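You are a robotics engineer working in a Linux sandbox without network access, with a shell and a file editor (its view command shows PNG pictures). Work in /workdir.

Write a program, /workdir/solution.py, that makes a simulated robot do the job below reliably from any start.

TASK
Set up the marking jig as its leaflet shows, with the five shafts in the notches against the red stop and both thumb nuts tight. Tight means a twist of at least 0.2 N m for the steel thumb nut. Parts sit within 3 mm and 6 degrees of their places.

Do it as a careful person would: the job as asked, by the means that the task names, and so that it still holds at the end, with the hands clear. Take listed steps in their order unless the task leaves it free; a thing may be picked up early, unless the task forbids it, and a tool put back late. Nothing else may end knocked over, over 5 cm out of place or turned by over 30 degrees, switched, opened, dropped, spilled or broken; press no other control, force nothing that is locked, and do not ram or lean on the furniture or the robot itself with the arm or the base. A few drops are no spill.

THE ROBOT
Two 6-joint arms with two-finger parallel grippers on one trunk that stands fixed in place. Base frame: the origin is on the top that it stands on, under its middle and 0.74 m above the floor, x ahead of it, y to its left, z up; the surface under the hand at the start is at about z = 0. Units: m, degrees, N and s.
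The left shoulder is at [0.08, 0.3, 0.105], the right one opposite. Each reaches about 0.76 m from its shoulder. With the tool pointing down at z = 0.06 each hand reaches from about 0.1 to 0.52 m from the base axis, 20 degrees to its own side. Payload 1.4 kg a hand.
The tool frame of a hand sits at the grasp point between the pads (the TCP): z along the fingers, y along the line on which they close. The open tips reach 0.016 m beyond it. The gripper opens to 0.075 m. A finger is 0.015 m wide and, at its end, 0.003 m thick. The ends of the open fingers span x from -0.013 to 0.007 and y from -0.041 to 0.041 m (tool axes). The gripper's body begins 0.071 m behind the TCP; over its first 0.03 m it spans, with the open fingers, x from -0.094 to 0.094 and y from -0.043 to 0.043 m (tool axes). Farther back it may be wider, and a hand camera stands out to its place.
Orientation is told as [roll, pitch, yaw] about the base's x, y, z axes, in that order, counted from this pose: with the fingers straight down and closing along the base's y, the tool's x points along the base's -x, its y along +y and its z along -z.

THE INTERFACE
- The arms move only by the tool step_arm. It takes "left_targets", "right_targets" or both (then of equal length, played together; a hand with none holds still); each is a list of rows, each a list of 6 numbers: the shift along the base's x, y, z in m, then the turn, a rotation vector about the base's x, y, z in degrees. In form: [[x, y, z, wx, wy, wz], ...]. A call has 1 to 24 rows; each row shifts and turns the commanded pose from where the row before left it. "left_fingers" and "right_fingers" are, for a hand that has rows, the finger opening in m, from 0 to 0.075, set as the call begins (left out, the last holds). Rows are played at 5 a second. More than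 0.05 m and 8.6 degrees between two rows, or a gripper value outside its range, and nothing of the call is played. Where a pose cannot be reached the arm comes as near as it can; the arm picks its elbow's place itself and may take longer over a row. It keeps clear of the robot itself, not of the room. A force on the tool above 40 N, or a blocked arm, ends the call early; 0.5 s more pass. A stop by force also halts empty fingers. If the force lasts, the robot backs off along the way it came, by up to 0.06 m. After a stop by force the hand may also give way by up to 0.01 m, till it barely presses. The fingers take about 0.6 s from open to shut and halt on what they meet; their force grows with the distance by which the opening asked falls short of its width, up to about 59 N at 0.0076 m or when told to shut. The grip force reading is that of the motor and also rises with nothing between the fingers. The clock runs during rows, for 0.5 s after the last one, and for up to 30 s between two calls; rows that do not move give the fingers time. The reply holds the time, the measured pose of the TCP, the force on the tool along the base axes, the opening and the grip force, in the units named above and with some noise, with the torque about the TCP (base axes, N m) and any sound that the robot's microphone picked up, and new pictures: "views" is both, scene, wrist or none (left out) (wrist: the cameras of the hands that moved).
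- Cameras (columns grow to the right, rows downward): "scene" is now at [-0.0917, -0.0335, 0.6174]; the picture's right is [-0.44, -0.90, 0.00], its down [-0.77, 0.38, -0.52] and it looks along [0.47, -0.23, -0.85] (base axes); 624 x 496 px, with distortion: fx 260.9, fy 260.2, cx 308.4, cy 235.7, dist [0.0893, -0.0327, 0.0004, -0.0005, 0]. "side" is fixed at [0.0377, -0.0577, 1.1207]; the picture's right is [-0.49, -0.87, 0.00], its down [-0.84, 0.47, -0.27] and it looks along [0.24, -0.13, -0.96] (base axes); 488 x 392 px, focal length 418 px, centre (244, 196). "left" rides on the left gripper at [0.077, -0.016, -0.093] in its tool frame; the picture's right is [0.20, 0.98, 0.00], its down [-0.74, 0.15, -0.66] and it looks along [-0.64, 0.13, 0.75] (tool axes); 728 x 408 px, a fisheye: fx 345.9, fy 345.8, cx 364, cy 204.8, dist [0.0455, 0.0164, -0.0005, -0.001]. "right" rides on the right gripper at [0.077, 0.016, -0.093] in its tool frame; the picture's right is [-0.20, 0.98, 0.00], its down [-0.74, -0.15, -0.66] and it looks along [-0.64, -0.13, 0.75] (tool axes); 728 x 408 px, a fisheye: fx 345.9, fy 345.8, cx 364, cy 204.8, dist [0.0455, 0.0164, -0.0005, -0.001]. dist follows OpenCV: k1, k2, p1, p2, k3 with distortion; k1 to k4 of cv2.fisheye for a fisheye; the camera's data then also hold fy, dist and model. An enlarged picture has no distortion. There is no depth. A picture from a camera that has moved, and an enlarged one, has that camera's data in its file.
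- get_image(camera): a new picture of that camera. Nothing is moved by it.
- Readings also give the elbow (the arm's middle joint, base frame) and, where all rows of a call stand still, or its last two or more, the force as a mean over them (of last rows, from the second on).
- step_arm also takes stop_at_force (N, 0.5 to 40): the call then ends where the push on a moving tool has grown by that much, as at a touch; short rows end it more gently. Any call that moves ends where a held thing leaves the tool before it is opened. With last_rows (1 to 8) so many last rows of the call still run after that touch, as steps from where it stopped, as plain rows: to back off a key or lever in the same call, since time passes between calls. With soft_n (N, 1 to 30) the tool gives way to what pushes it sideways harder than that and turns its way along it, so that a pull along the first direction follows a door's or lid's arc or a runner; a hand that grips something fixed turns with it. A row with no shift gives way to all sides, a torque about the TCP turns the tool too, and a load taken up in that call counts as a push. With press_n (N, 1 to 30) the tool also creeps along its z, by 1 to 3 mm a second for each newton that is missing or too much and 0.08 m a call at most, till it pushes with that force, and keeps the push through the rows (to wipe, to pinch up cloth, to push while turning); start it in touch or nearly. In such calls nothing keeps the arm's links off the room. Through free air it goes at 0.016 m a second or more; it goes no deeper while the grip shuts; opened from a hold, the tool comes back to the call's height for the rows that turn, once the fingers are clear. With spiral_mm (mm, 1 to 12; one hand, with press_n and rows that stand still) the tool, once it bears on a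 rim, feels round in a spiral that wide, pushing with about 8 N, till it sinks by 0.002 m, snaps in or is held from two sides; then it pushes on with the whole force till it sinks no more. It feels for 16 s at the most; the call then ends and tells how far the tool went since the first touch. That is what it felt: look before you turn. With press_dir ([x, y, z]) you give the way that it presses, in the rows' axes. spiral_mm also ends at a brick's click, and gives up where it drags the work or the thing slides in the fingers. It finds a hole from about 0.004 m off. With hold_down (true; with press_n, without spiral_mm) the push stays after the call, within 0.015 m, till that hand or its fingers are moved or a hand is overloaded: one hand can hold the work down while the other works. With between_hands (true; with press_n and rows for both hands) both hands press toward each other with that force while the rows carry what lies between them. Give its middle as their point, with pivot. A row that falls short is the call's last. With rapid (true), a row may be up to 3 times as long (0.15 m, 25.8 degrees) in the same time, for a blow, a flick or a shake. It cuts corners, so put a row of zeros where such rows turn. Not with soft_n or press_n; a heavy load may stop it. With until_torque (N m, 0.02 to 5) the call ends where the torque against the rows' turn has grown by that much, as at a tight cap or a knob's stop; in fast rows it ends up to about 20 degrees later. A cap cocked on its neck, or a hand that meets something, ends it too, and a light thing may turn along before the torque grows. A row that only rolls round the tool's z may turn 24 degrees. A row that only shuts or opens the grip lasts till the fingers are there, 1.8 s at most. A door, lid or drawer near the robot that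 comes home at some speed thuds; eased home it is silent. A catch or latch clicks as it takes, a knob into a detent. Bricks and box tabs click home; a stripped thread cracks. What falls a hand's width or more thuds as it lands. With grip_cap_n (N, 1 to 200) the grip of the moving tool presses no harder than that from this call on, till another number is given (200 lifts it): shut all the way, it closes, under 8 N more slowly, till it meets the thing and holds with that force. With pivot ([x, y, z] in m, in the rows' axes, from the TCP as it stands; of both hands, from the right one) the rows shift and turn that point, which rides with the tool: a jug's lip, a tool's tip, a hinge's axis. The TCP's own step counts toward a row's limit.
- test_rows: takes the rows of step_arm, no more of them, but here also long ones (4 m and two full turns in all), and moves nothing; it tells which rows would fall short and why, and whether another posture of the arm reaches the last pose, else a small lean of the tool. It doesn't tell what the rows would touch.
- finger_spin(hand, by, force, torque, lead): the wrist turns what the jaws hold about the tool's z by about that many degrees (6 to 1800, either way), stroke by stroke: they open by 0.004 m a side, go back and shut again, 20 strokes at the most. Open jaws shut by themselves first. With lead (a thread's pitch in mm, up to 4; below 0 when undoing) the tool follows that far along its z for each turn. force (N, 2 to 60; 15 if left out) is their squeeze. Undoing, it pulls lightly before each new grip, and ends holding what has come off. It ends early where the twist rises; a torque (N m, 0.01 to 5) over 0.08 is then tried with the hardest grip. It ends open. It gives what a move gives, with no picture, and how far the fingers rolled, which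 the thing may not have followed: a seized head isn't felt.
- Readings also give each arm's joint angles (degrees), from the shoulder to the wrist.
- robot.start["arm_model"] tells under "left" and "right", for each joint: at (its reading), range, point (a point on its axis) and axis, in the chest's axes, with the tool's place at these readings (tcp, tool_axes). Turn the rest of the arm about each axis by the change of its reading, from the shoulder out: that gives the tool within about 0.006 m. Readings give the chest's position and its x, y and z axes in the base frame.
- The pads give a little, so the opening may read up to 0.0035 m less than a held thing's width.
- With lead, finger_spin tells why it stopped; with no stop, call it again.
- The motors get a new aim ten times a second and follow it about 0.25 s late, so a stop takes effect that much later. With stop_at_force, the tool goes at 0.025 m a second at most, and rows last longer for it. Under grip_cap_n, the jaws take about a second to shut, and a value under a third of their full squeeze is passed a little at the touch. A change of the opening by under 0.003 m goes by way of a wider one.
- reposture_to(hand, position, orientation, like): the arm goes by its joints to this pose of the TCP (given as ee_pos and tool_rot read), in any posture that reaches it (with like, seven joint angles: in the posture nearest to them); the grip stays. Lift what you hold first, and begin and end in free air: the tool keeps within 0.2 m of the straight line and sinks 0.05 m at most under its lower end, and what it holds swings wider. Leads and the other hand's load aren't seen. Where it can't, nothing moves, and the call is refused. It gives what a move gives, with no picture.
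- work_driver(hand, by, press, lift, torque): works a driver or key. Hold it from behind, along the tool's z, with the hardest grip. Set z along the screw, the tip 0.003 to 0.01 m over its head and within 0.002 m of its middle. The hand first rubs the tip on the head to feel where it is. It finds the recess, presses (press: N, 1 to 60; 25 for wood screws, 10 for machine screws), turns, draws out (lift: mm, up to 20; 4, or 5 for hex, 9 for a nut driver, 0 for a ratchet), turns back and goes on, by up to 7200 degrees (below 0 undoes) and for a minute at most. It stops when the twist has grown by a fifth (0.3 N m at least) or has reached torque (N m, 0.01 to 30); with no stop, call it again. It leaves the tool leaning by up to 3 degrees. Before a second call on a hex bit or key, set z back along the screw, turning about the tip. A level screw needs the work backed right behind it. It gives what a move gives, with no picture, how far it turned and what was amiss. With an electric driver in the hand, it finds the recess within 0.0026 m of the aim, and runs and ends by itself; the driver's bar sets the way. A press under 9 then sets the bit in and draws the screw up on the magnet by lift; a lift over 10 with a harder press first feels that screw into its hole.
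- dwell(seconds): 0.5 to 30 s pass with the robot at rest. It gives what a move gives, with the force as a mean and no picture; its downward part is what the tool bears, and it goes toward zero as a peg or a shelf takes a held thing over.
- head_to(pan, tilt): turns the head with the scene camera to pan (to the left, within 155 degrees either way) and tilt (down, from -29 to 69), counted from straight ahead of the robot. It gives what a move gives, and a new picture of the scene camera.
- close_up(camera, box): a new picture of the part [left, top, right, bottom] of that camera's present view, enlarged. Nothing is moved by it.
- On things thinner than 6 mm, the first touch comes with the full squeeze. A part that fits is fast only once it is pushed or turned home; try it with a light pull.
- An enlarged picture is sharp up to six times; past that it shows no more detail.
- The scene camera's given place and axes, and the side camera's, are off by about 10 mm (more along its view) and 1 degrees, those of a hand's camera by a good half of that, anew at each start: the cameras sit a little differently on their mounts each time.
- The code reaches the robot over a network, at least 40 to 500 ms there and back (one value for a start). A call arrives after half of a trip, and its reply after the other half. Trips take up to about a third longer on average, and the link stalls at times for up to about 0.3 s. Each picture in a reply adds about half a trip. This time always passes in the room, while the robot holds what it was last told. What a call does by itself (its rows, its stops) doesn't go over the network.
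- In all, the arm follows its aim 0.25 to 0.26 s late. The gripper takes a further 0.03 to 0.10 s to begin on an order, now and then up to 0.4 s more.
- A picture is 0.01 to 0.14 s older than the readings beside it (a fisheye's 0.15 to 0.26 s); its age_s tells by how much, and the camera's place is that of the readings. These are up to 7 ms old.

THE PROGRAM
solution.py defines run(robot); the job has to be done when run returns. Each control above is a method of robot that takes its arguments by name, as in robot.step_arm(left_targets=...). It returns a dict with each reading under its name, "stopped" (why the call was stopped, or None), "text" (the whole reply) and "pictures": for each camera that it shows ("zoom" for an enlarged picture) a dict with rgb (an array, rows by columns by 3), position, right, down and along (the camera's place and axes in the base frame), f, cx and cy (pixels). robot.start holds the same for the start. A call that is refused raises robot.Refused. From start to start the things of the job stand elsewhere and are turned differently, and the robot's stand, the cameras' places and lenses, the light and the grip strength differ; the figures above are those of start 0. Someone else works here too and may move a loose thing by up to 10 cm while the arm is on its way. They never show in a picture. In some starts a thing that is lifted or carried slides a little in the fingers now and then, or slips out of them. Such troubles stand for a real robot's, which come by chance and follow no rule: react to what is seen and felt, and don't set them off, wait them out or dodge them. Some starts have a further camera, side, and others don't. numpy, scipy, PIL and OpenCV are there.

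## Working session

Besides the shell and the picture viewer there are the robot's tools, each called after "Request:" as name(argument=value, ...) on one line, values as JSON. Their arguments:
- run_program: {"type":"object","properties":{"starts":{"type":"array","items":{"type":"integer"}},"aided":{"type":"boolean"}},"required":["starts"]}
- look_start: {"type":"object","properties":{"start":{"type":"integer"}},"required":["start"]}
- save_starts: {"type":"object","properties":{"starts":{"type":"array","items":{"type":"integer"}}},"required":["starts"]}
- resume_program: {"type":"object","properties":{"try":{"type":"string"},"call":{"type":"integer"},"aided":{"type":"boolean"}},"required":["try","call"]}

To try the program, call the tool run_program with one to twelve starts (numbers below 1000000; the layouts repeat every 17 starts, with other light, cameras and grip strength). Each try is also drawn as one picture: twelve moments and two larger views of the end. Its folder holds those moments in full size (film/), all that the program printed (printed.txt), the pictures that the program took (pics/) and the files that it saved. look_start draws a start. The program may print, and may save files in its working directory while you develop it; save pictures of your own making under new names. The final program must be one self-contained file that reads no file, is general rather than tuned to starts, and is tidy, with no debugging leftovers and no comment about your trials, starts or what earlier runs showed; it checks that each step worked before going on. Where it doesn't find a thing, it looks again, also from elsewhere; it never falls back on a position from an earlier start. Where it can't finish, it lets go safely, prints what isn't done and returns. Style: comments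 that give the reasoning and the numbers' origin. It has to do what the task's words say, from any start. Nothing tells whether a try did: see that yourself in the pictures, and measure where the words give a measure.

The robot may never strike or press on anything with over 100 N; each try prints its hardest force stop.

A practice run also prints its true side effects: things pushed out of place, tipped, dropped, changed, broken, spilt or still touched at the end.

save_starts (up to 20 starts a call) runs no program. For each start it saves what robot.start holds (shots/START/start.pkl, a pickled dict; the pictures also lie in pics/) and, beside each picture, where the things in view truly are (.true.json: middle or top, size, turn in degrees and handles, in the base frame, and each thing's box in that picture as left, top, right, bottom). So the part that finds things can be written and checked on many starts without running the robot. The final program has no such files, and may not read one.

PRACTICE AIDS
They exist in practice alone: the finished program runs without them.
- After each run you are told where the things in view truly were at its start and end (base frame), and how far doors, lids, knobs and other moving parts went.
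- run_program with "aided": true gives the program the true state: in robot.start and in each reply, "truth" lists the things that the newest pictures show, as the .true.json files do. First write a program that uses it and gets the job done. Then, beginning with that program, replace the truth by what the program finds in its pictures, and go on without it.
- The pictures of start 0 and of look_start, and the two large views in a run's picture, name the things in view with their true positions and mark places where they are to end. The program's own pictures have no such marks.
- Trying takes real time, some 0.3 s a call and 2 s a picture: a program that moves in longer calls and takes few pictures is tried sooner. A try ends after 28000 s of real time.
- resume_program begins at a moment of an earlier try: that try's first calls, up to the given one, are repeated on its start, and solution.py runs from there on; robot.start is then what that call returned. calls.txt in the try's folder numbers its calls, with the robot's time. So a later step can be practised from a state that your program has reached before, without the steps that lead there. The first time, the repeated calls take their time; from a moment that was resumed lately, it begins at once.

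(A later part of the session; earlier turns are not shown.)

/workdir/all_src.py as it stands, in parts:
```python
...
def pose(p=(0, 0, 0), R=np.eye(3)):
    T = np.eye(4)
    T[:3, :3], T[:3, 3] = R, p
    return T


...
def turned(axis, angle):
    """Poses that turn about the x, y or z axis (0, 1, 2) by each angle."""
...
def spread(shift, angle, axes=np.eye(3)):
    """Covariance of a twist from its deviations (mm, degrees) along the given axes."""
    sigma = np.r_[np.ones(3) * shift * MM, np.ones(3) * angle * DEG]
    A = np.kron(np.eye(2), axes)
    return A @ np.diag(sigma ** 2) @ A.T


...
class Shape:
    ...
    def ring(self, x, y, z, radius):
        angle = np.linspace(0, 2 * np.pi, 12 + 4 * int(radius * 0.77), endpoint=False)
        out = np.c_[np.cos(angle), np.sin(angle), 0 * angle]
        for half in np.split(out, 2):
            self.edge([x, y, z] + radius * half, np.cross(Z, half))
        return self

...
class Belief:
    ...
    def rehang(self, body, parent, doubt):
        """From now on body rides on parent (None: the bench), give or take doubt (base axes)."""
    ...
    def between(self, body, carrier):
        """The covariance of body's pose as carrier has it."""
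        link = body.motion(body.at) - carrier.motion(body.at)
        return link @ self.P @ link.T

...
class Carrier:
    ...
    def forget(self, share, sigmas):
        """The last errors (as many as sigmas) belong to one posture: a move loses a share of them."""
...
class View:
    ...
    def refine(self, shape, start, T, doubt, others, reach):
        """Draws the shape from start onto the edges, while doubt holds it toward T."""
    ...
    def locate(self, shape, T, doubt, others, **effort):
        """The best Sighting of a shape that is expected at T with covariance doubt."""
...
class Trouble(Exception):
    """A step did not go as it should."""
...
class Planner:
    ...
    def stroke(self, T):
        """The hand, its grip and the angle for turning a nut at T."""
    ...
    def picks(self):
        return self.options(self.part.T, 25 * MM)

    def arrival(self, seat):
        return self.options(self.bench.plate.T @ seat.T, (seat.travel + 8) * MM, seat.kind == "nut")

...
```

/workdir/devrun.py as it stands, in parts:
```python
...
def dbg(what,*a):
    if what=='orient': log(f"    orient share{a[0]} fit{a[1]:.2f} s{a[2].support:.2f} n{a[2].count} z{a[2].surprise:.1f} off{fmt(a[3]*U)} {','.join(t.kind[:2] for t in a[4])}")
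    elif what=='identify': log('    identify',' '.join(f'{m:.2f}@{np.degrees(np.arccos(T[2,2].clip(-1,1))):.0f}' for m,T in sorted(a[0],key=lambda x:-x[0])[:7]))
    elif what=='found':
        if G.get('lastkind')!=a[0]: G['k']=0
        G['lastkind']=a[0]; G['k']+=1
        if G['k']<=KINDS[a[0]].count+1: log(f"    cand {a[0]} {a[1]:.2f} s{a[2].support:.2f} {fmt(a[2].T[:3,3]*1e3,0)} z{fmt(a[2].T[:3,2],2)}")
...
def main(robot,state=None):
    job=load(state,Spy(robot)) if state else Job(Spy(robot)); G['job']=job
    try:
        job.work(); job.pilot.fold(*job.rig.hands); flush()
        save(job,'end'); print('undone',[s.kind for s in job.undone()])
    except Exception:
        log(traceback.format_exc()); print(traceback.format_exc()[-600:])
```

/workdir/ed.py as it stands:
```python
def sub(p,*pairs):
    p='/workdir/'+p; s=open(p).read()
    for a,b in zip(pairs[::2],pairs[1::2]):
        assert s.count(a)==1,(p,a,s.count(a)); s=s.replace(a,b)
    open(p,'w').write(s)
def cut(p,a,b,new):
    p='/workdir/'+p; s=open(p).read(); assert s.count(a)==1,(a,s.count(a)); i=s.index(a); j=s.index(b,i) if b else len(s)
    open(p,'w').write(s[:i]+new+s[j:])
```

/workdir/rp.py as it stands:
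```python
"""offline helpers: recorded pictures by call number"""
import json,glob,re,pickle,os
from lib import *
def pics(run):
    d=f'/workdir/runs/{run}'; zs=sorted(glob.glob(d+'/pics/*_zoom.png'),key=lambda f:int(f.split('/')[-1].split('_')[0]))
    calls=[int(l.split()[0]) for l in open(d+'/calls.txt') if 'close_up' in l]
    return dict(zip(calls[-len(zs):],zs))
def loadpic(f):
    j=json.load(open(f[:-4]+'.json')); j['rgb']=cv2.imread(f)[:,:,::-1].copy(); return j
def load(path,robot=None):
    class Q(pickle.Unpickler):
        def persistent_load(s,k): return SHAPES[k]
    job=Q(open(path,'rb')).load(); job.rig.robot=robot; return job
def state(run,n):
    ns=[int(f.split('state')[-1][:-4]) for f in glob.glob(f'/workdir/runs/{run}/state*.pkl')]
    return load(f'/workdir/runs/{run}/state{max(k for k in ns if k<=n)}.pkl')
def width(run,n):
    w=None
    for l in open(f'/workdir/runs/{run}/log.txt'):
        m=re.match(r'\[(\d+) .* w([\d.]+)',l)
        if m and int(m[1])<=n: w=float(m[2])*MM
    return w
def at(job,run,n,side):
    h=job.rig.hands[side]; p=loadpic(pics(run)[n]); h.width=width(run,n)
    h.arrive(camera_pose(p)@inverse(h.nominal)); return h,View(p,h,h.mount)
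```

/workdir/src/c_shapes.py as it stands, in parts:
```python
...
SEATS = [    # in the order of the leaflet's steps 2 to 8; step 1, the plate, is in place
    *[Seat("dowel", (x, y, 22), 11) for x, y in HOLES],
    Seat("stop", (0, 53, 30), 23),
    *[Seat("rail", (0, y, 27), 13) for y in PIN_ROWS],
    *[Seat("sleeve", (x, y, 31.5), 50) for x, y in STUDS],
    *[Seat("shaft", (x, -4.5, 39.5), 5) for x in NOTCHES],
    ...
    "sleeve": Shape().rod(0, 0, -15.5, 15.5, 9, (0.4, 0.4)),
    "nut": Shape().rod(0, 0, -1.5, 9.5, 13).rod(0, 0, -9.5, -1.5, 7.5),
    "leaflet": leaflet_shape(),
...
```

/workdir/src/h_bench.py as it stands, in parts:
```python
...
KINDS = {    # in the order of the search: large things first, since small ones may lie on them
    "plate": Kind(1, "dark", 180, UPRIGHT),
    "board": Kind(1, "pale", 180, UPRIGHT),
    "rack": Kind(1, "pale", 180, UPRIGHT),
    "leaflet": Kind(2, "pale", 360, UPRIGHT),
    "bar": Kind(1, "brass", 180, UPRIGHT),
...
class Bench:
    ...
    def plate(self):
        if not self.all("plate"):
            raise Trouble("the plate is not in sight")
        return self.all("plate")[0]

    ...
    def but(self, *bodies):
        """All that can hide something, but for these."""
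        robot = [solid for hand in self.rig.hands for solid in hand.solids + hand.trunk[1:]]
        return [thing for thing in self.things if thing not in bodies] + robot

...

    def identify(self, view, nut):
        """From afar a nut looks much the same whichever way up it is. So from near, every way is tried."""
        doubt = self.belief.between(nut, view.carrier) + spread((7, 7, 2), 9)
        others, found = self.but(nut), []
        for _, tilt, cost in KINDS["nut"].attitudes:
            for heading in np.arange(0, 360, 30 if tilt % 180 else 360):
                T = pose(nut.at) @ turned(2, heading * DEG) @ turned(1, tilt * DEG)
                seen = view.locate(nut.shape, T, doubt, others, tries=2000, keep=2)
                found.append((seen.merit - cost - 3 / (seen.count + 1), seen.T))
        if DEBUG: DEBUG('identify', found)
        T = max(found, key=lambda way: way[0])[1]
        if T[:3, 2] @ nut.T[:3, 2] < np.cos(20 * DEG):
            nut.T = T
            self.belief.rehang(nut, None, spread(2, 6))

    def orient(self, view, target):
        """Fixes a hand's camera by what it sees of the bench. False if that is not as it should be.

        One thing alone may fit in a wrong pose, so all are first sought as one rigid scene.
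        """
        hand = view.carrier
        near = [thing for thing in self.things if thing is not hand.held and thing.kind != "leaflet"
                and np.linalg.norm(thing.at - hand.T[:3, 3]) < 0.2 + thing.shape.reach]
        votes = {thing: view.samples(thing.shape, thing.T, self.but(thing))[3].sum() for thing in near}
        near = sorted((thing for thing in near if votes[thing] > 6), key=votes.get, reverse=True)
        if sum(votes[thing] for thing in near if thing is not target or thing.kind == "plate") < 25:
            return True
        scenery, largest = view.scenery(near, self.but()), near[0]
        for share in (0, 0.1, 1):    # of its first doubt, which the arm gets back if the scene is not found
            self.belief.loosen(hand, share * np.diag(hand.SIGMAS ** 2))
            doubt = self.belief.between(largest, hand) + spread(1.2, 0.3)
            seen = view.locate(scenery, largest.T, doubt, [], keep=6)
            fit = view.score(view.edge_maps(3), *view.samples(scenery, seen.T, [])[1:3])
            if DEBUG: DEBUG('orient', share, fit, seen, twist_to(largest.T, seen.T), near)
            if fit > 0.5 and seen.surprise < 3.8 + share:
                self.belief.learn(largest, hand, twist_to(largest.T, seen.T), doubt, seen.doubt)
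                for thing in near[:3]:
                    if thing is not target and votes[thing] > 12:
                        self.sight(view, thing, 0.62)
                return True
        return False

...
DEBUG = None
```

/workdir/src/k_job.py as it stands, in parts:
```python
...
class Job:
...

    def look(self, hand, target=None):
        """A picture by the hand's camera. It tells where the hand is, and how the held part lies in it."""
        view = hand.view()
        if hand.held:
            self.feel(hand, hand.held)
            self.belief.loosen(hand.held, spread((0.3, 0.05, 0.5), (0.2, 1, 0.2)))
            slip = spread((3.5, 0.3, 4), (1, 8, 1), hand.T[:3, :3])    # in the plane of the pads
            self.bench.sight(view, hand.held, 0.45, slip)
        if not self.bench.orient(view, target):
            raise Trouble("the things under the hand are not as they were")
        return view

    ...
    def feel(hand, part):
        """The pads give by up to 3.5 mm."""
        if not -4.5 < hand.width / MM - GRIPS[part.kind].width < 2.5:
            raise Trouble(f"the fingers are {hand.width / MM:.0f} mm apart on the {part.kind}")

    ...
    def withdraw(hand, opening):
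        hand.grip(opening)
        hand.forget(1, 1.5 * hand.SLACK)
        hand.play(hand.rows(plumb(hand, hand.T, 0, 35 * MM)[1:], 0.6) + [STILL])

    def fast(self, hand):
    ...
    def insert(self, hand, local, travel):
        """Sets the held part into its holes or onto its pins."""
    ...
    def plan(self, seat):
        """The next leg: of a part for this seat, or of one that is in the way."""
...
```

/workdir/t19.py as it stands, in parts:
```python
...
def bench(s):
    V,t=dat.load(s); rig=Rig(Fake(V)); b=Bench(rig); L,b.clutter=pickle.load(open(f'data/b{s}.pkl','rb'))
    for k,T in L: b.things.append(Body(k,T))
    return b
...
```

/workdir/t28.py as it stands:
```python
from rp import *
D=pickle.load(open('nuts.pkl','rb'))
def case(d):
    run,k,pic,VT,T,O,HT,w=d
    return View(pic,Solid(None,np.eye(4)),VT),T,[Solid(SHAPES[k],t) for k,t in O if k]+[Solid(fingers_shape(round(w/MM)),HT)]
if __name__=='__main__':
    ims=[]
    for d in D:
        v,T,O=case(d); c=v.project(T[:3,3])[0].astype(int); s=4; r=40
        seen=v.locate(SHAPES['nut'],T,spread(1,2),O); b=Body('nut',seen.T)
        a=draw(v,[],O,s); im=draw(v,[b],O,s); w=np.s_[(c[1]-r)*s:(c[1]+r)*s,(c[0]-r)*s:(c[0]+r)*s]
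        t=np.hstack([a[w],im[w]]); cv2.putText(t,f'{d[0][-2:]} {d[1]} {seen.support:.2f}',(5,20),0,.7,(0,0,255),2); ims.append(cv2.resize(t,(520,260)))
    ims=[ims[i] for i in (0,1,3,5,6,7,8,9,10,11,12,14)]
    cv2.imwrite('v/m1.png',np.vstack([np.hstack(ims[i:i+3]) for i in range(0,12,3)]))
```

View /workdir/v/m1.png

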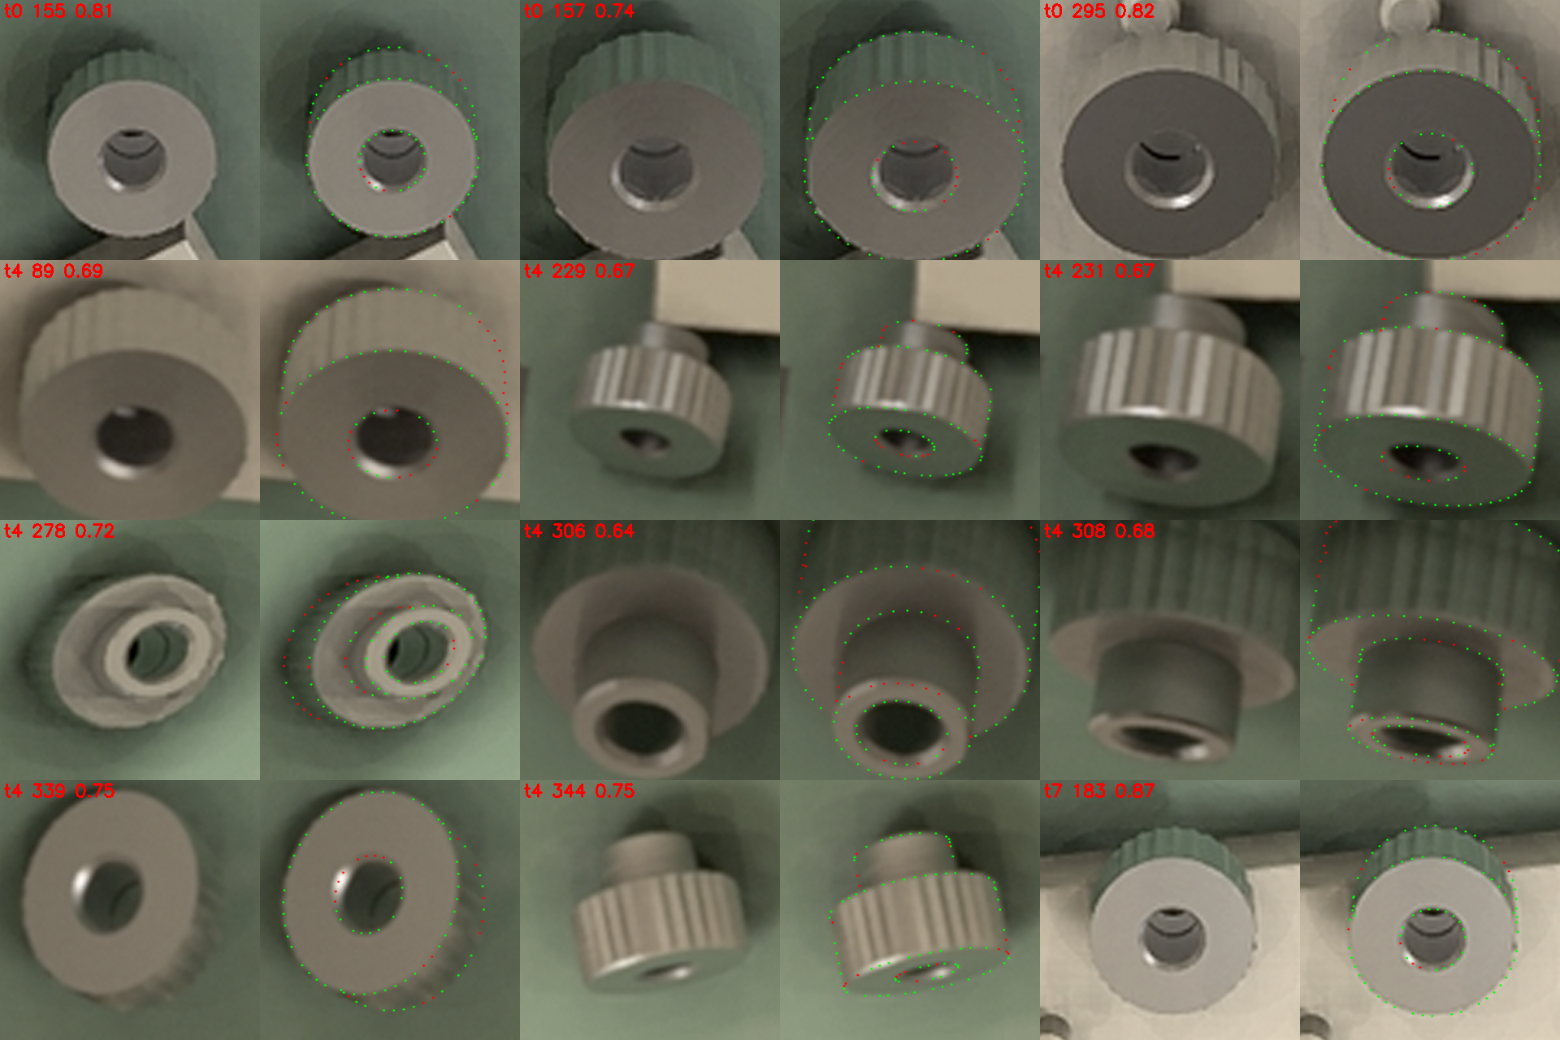

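```bash
cd /workdir; cat > t29.py <<'E'
from t28 import *
C=[case(d) for d in D]
def nut(R=13,r=7.5,z=-1.5,b1=5,b0=5,bev=0,hb=0,top=9.5):
    return Shape().rod(0,0,z,top,R,(bev,bev)).rod(0,0,-9.5,z,r,(hb,0)).ring(0,0,top,b1).ring(0,0,-9.5,b0)
def ev(**k):
    s=nut(**k); return np.mean([v.refine(s,T,T,spread(1.5,2),O,2).support for v,T,O in C])
best={}; print(ev())
for key,vals in dict(R=(12.6,12.8,13,13.2),r=(6.8,7,7.25,7.5),z=(-2,-1.5,-1,-.5),b1=(4,4.3,4.7,5,5.3),b0=(4,4.3,4.7,5),bev=(0,.3,.6),hb=(0,.4)).items():
    r=[ev(**{**best,key:x}) for x in vals]; print(key,vals,np.round(r,3).tolist()); best[key]=vals[int(np.argmax(r))]
E
OMP_NUM_THREADS=1 python3 t29.py
```

```text
0.7488254436915265
R (12.6, 12.8, 13, 13.2) [0.761, 0.762, 0.749, 0.716]
r (6.8, 7, 7.25, 7.5) [0.744, 0.751, 0.76, 0.762]
z (-2, -1.5, -1, -0.5) [0.757, 0.762, 0.746, 0.716]
b1 (4, 4.3, 4.7, 5, 5.3) [0.728, 0.746, 0.746, 0.762, 0.759]
b0 (4, 4.3, 4.7, 5) [0.76, 0.763, 0.762, 0.762]
bev (0, 0.3, 0.6) [0.763, 0.75, 0.732]
hb (0, 0.4) [0.763, 0.76]
```

```bash
cd /workdir; python3 - <<'E'
from ed import *
sub('src/c_shapes.py','rod(0, 0, -1.5, 9.5, 13)','rod(0, 0, -1.5, 9.5, 12.8)')
cut('src/h_bench.py','    def identify(self','    def orient(self','''    def identify(self, view, nut):
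        """From afar a nut looks much the same whichever way up it is. So from near, every way is tried.

        Its faces are circles, which two tilts show alike, so the way believed so far has a lead.
        """
        held = nut.parent is view.carrier
        doubt = self.belief.between(nut, view.carrier) + spread(2 if held else (7, 7, 2), 9)
        ways = [pose(nut.at) @ turned(2, heading * DEG) @ turned(1, tilt * DEG)
                for _, tilt, _ in KINDS["nut"].attitudes for heading in range(0, 360, 30 if tilt % 180 else 360)]
        others, found = self.but(nut), []
        for T in [nut.T] + [T for T in ways if not held or abs(T[:3, 2] @ view.carrier.T[:3, 1]) < 0.3]:
            seen = view.locate(nut.shape, T, doubt, others, tries=2000, keep=2)
            same = seen.T[:3, 2] @ nut.T[:3, 2] > np.cos(12 * DEG)
            found.append((seen.merit - 3 / (seen.count + 1) + (0.09 if held else 0.05) * same, seen.T, same))
        if DEBUG: DEBUG('identify', found)
        _, T, same = max(found, key=lambda way: way[0])
        if not same:
            nut.T = T
            self.belief.rehang(nut, nut.parent, spread(2, 6))

''')
sub('src/k_job.py','''    def look(self, hand, target=None):
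        """A picture by the hand's camera. It tells where the hand is, and how the held part lies in it."""
        view = hand.view()
        if hand.held:
            self.feel(hand, hand.held)
''','''    def look(self, hand, target=None, identify=False):
        """A picture by the hand's camera. It tells where the hand is, and how the held part lies in it."""
        view = hand.view()
        if hand.held:
            self.feel(hand, hand.held)
            if identify and hand.held.kind == "nut":
                self.bench.identify(view, hand.held)
''','''        hand.forget(1, 1.5 * hand.SLACK)
        self.look(hand)
''','''        hand.forget(1, 1.5 * hand.SLACK)
        self.look(hand, identify=True)
''')
sub('devrun.py',"for m,T in sorted(a[0]","for m,T,_ in sorted(a[0]")
E
cat > solution.py <<'E'
import sys; sys.path.insert(0,'/workdir')
from devrun import *
Job.ATTEMPTS=7
def run(robot): main(robot)
E
cat > t30.py <<'E'
"""planner dry run on saved first states: t30.py run..."""
from rp import *
import sys,time
def tilt(T): return round(np.degrees(np.arccos(np.clip(abs(T[2,2]),0,1))))
def dry(job):
    b=job.bench; plate=b.plate; out=[]
    for seat in SEATS:
        T=plate.T@seat.T; txt=seat.kind+':'
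        for n in range(6):
            job.seek=lambda kind:(_ for _ in ()).throw(Trouble('missing'))
            try: leg=job.plan(seat)
            except Trouble as e:
                P=[Planner(b,x) for x in b.loose if x.kind==seat.kind]
                txt+=f' FAIL({e} pick {[round(p.picks[0].min(),1) for p in P]} seat {P and P[0].arrival(seat)[0].min()})'; leg=None; break
            txt+=f" {leg.part.kind*(leg.part.kind!=seat.kind)}{leg.hand.name[0]}{leg.cost:.1f}({tilt(leg.part.T@leg.grip)},{tilt(leg.goal@leg.grip)})"
            if leg.topple is None: break
            G=leg.goal; a=round(np.degrees(np.arccos(np.clip(G[2,2],-1,1)))); txt+=f'>{a}'
            leg.part.T=leg.topple@G
        P=[leg.part] if leg and leg.topple is None else [x for x in b.loose if x.kind==seat.kind]
        if P:
          p=P[0]; p.parent=plate; p.T=T; p.seat=seat
          if seat.kind=='nut':
            try: h,g,a=Planner(b,p).stroke(T); txt+=f' S{h.name[0]}{tilt(T@g)}/{a/DEG:.0f}'
            except Trouble: txt+=' NOSTROKE'
        out.append(txt)
    return ' | '.join(out)
if __name__=='__main__':
    for r in sys.argv[1:]:
        t0=time.time(); print(r,dry(state(r,21)),round(time.time()-t0),flush=True)
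E
python3 - <<'E'
import sys; sys.path.insert(0,'/workdir')
from t30 import *
job=state('012_start0',21); job.bench.failures=[]; job.tight=set(); print(dry(job))
E
```

```text
dowel: r0.3(7,8) | dowel: r0.8(22,23) | stop: r0.1(0,0) | rail: r0.3(0,0) | rail: r0.1(0,0) | sleeve: r0.2(0,0) | sleeve: r0.2(1,0) | shaft: r0.2(2,0) | shaft: r0.2(2,0) | shaft: r0.2(2,0) | shaft: r0.3(3,0) | shaft: l2.9(6,8)>90 r0.2(0,0) | bar: r0.2(0,0) | nut: r0.0(1,0) Sr0/180 | nut: r0.3(8,8) Sr0/180
```

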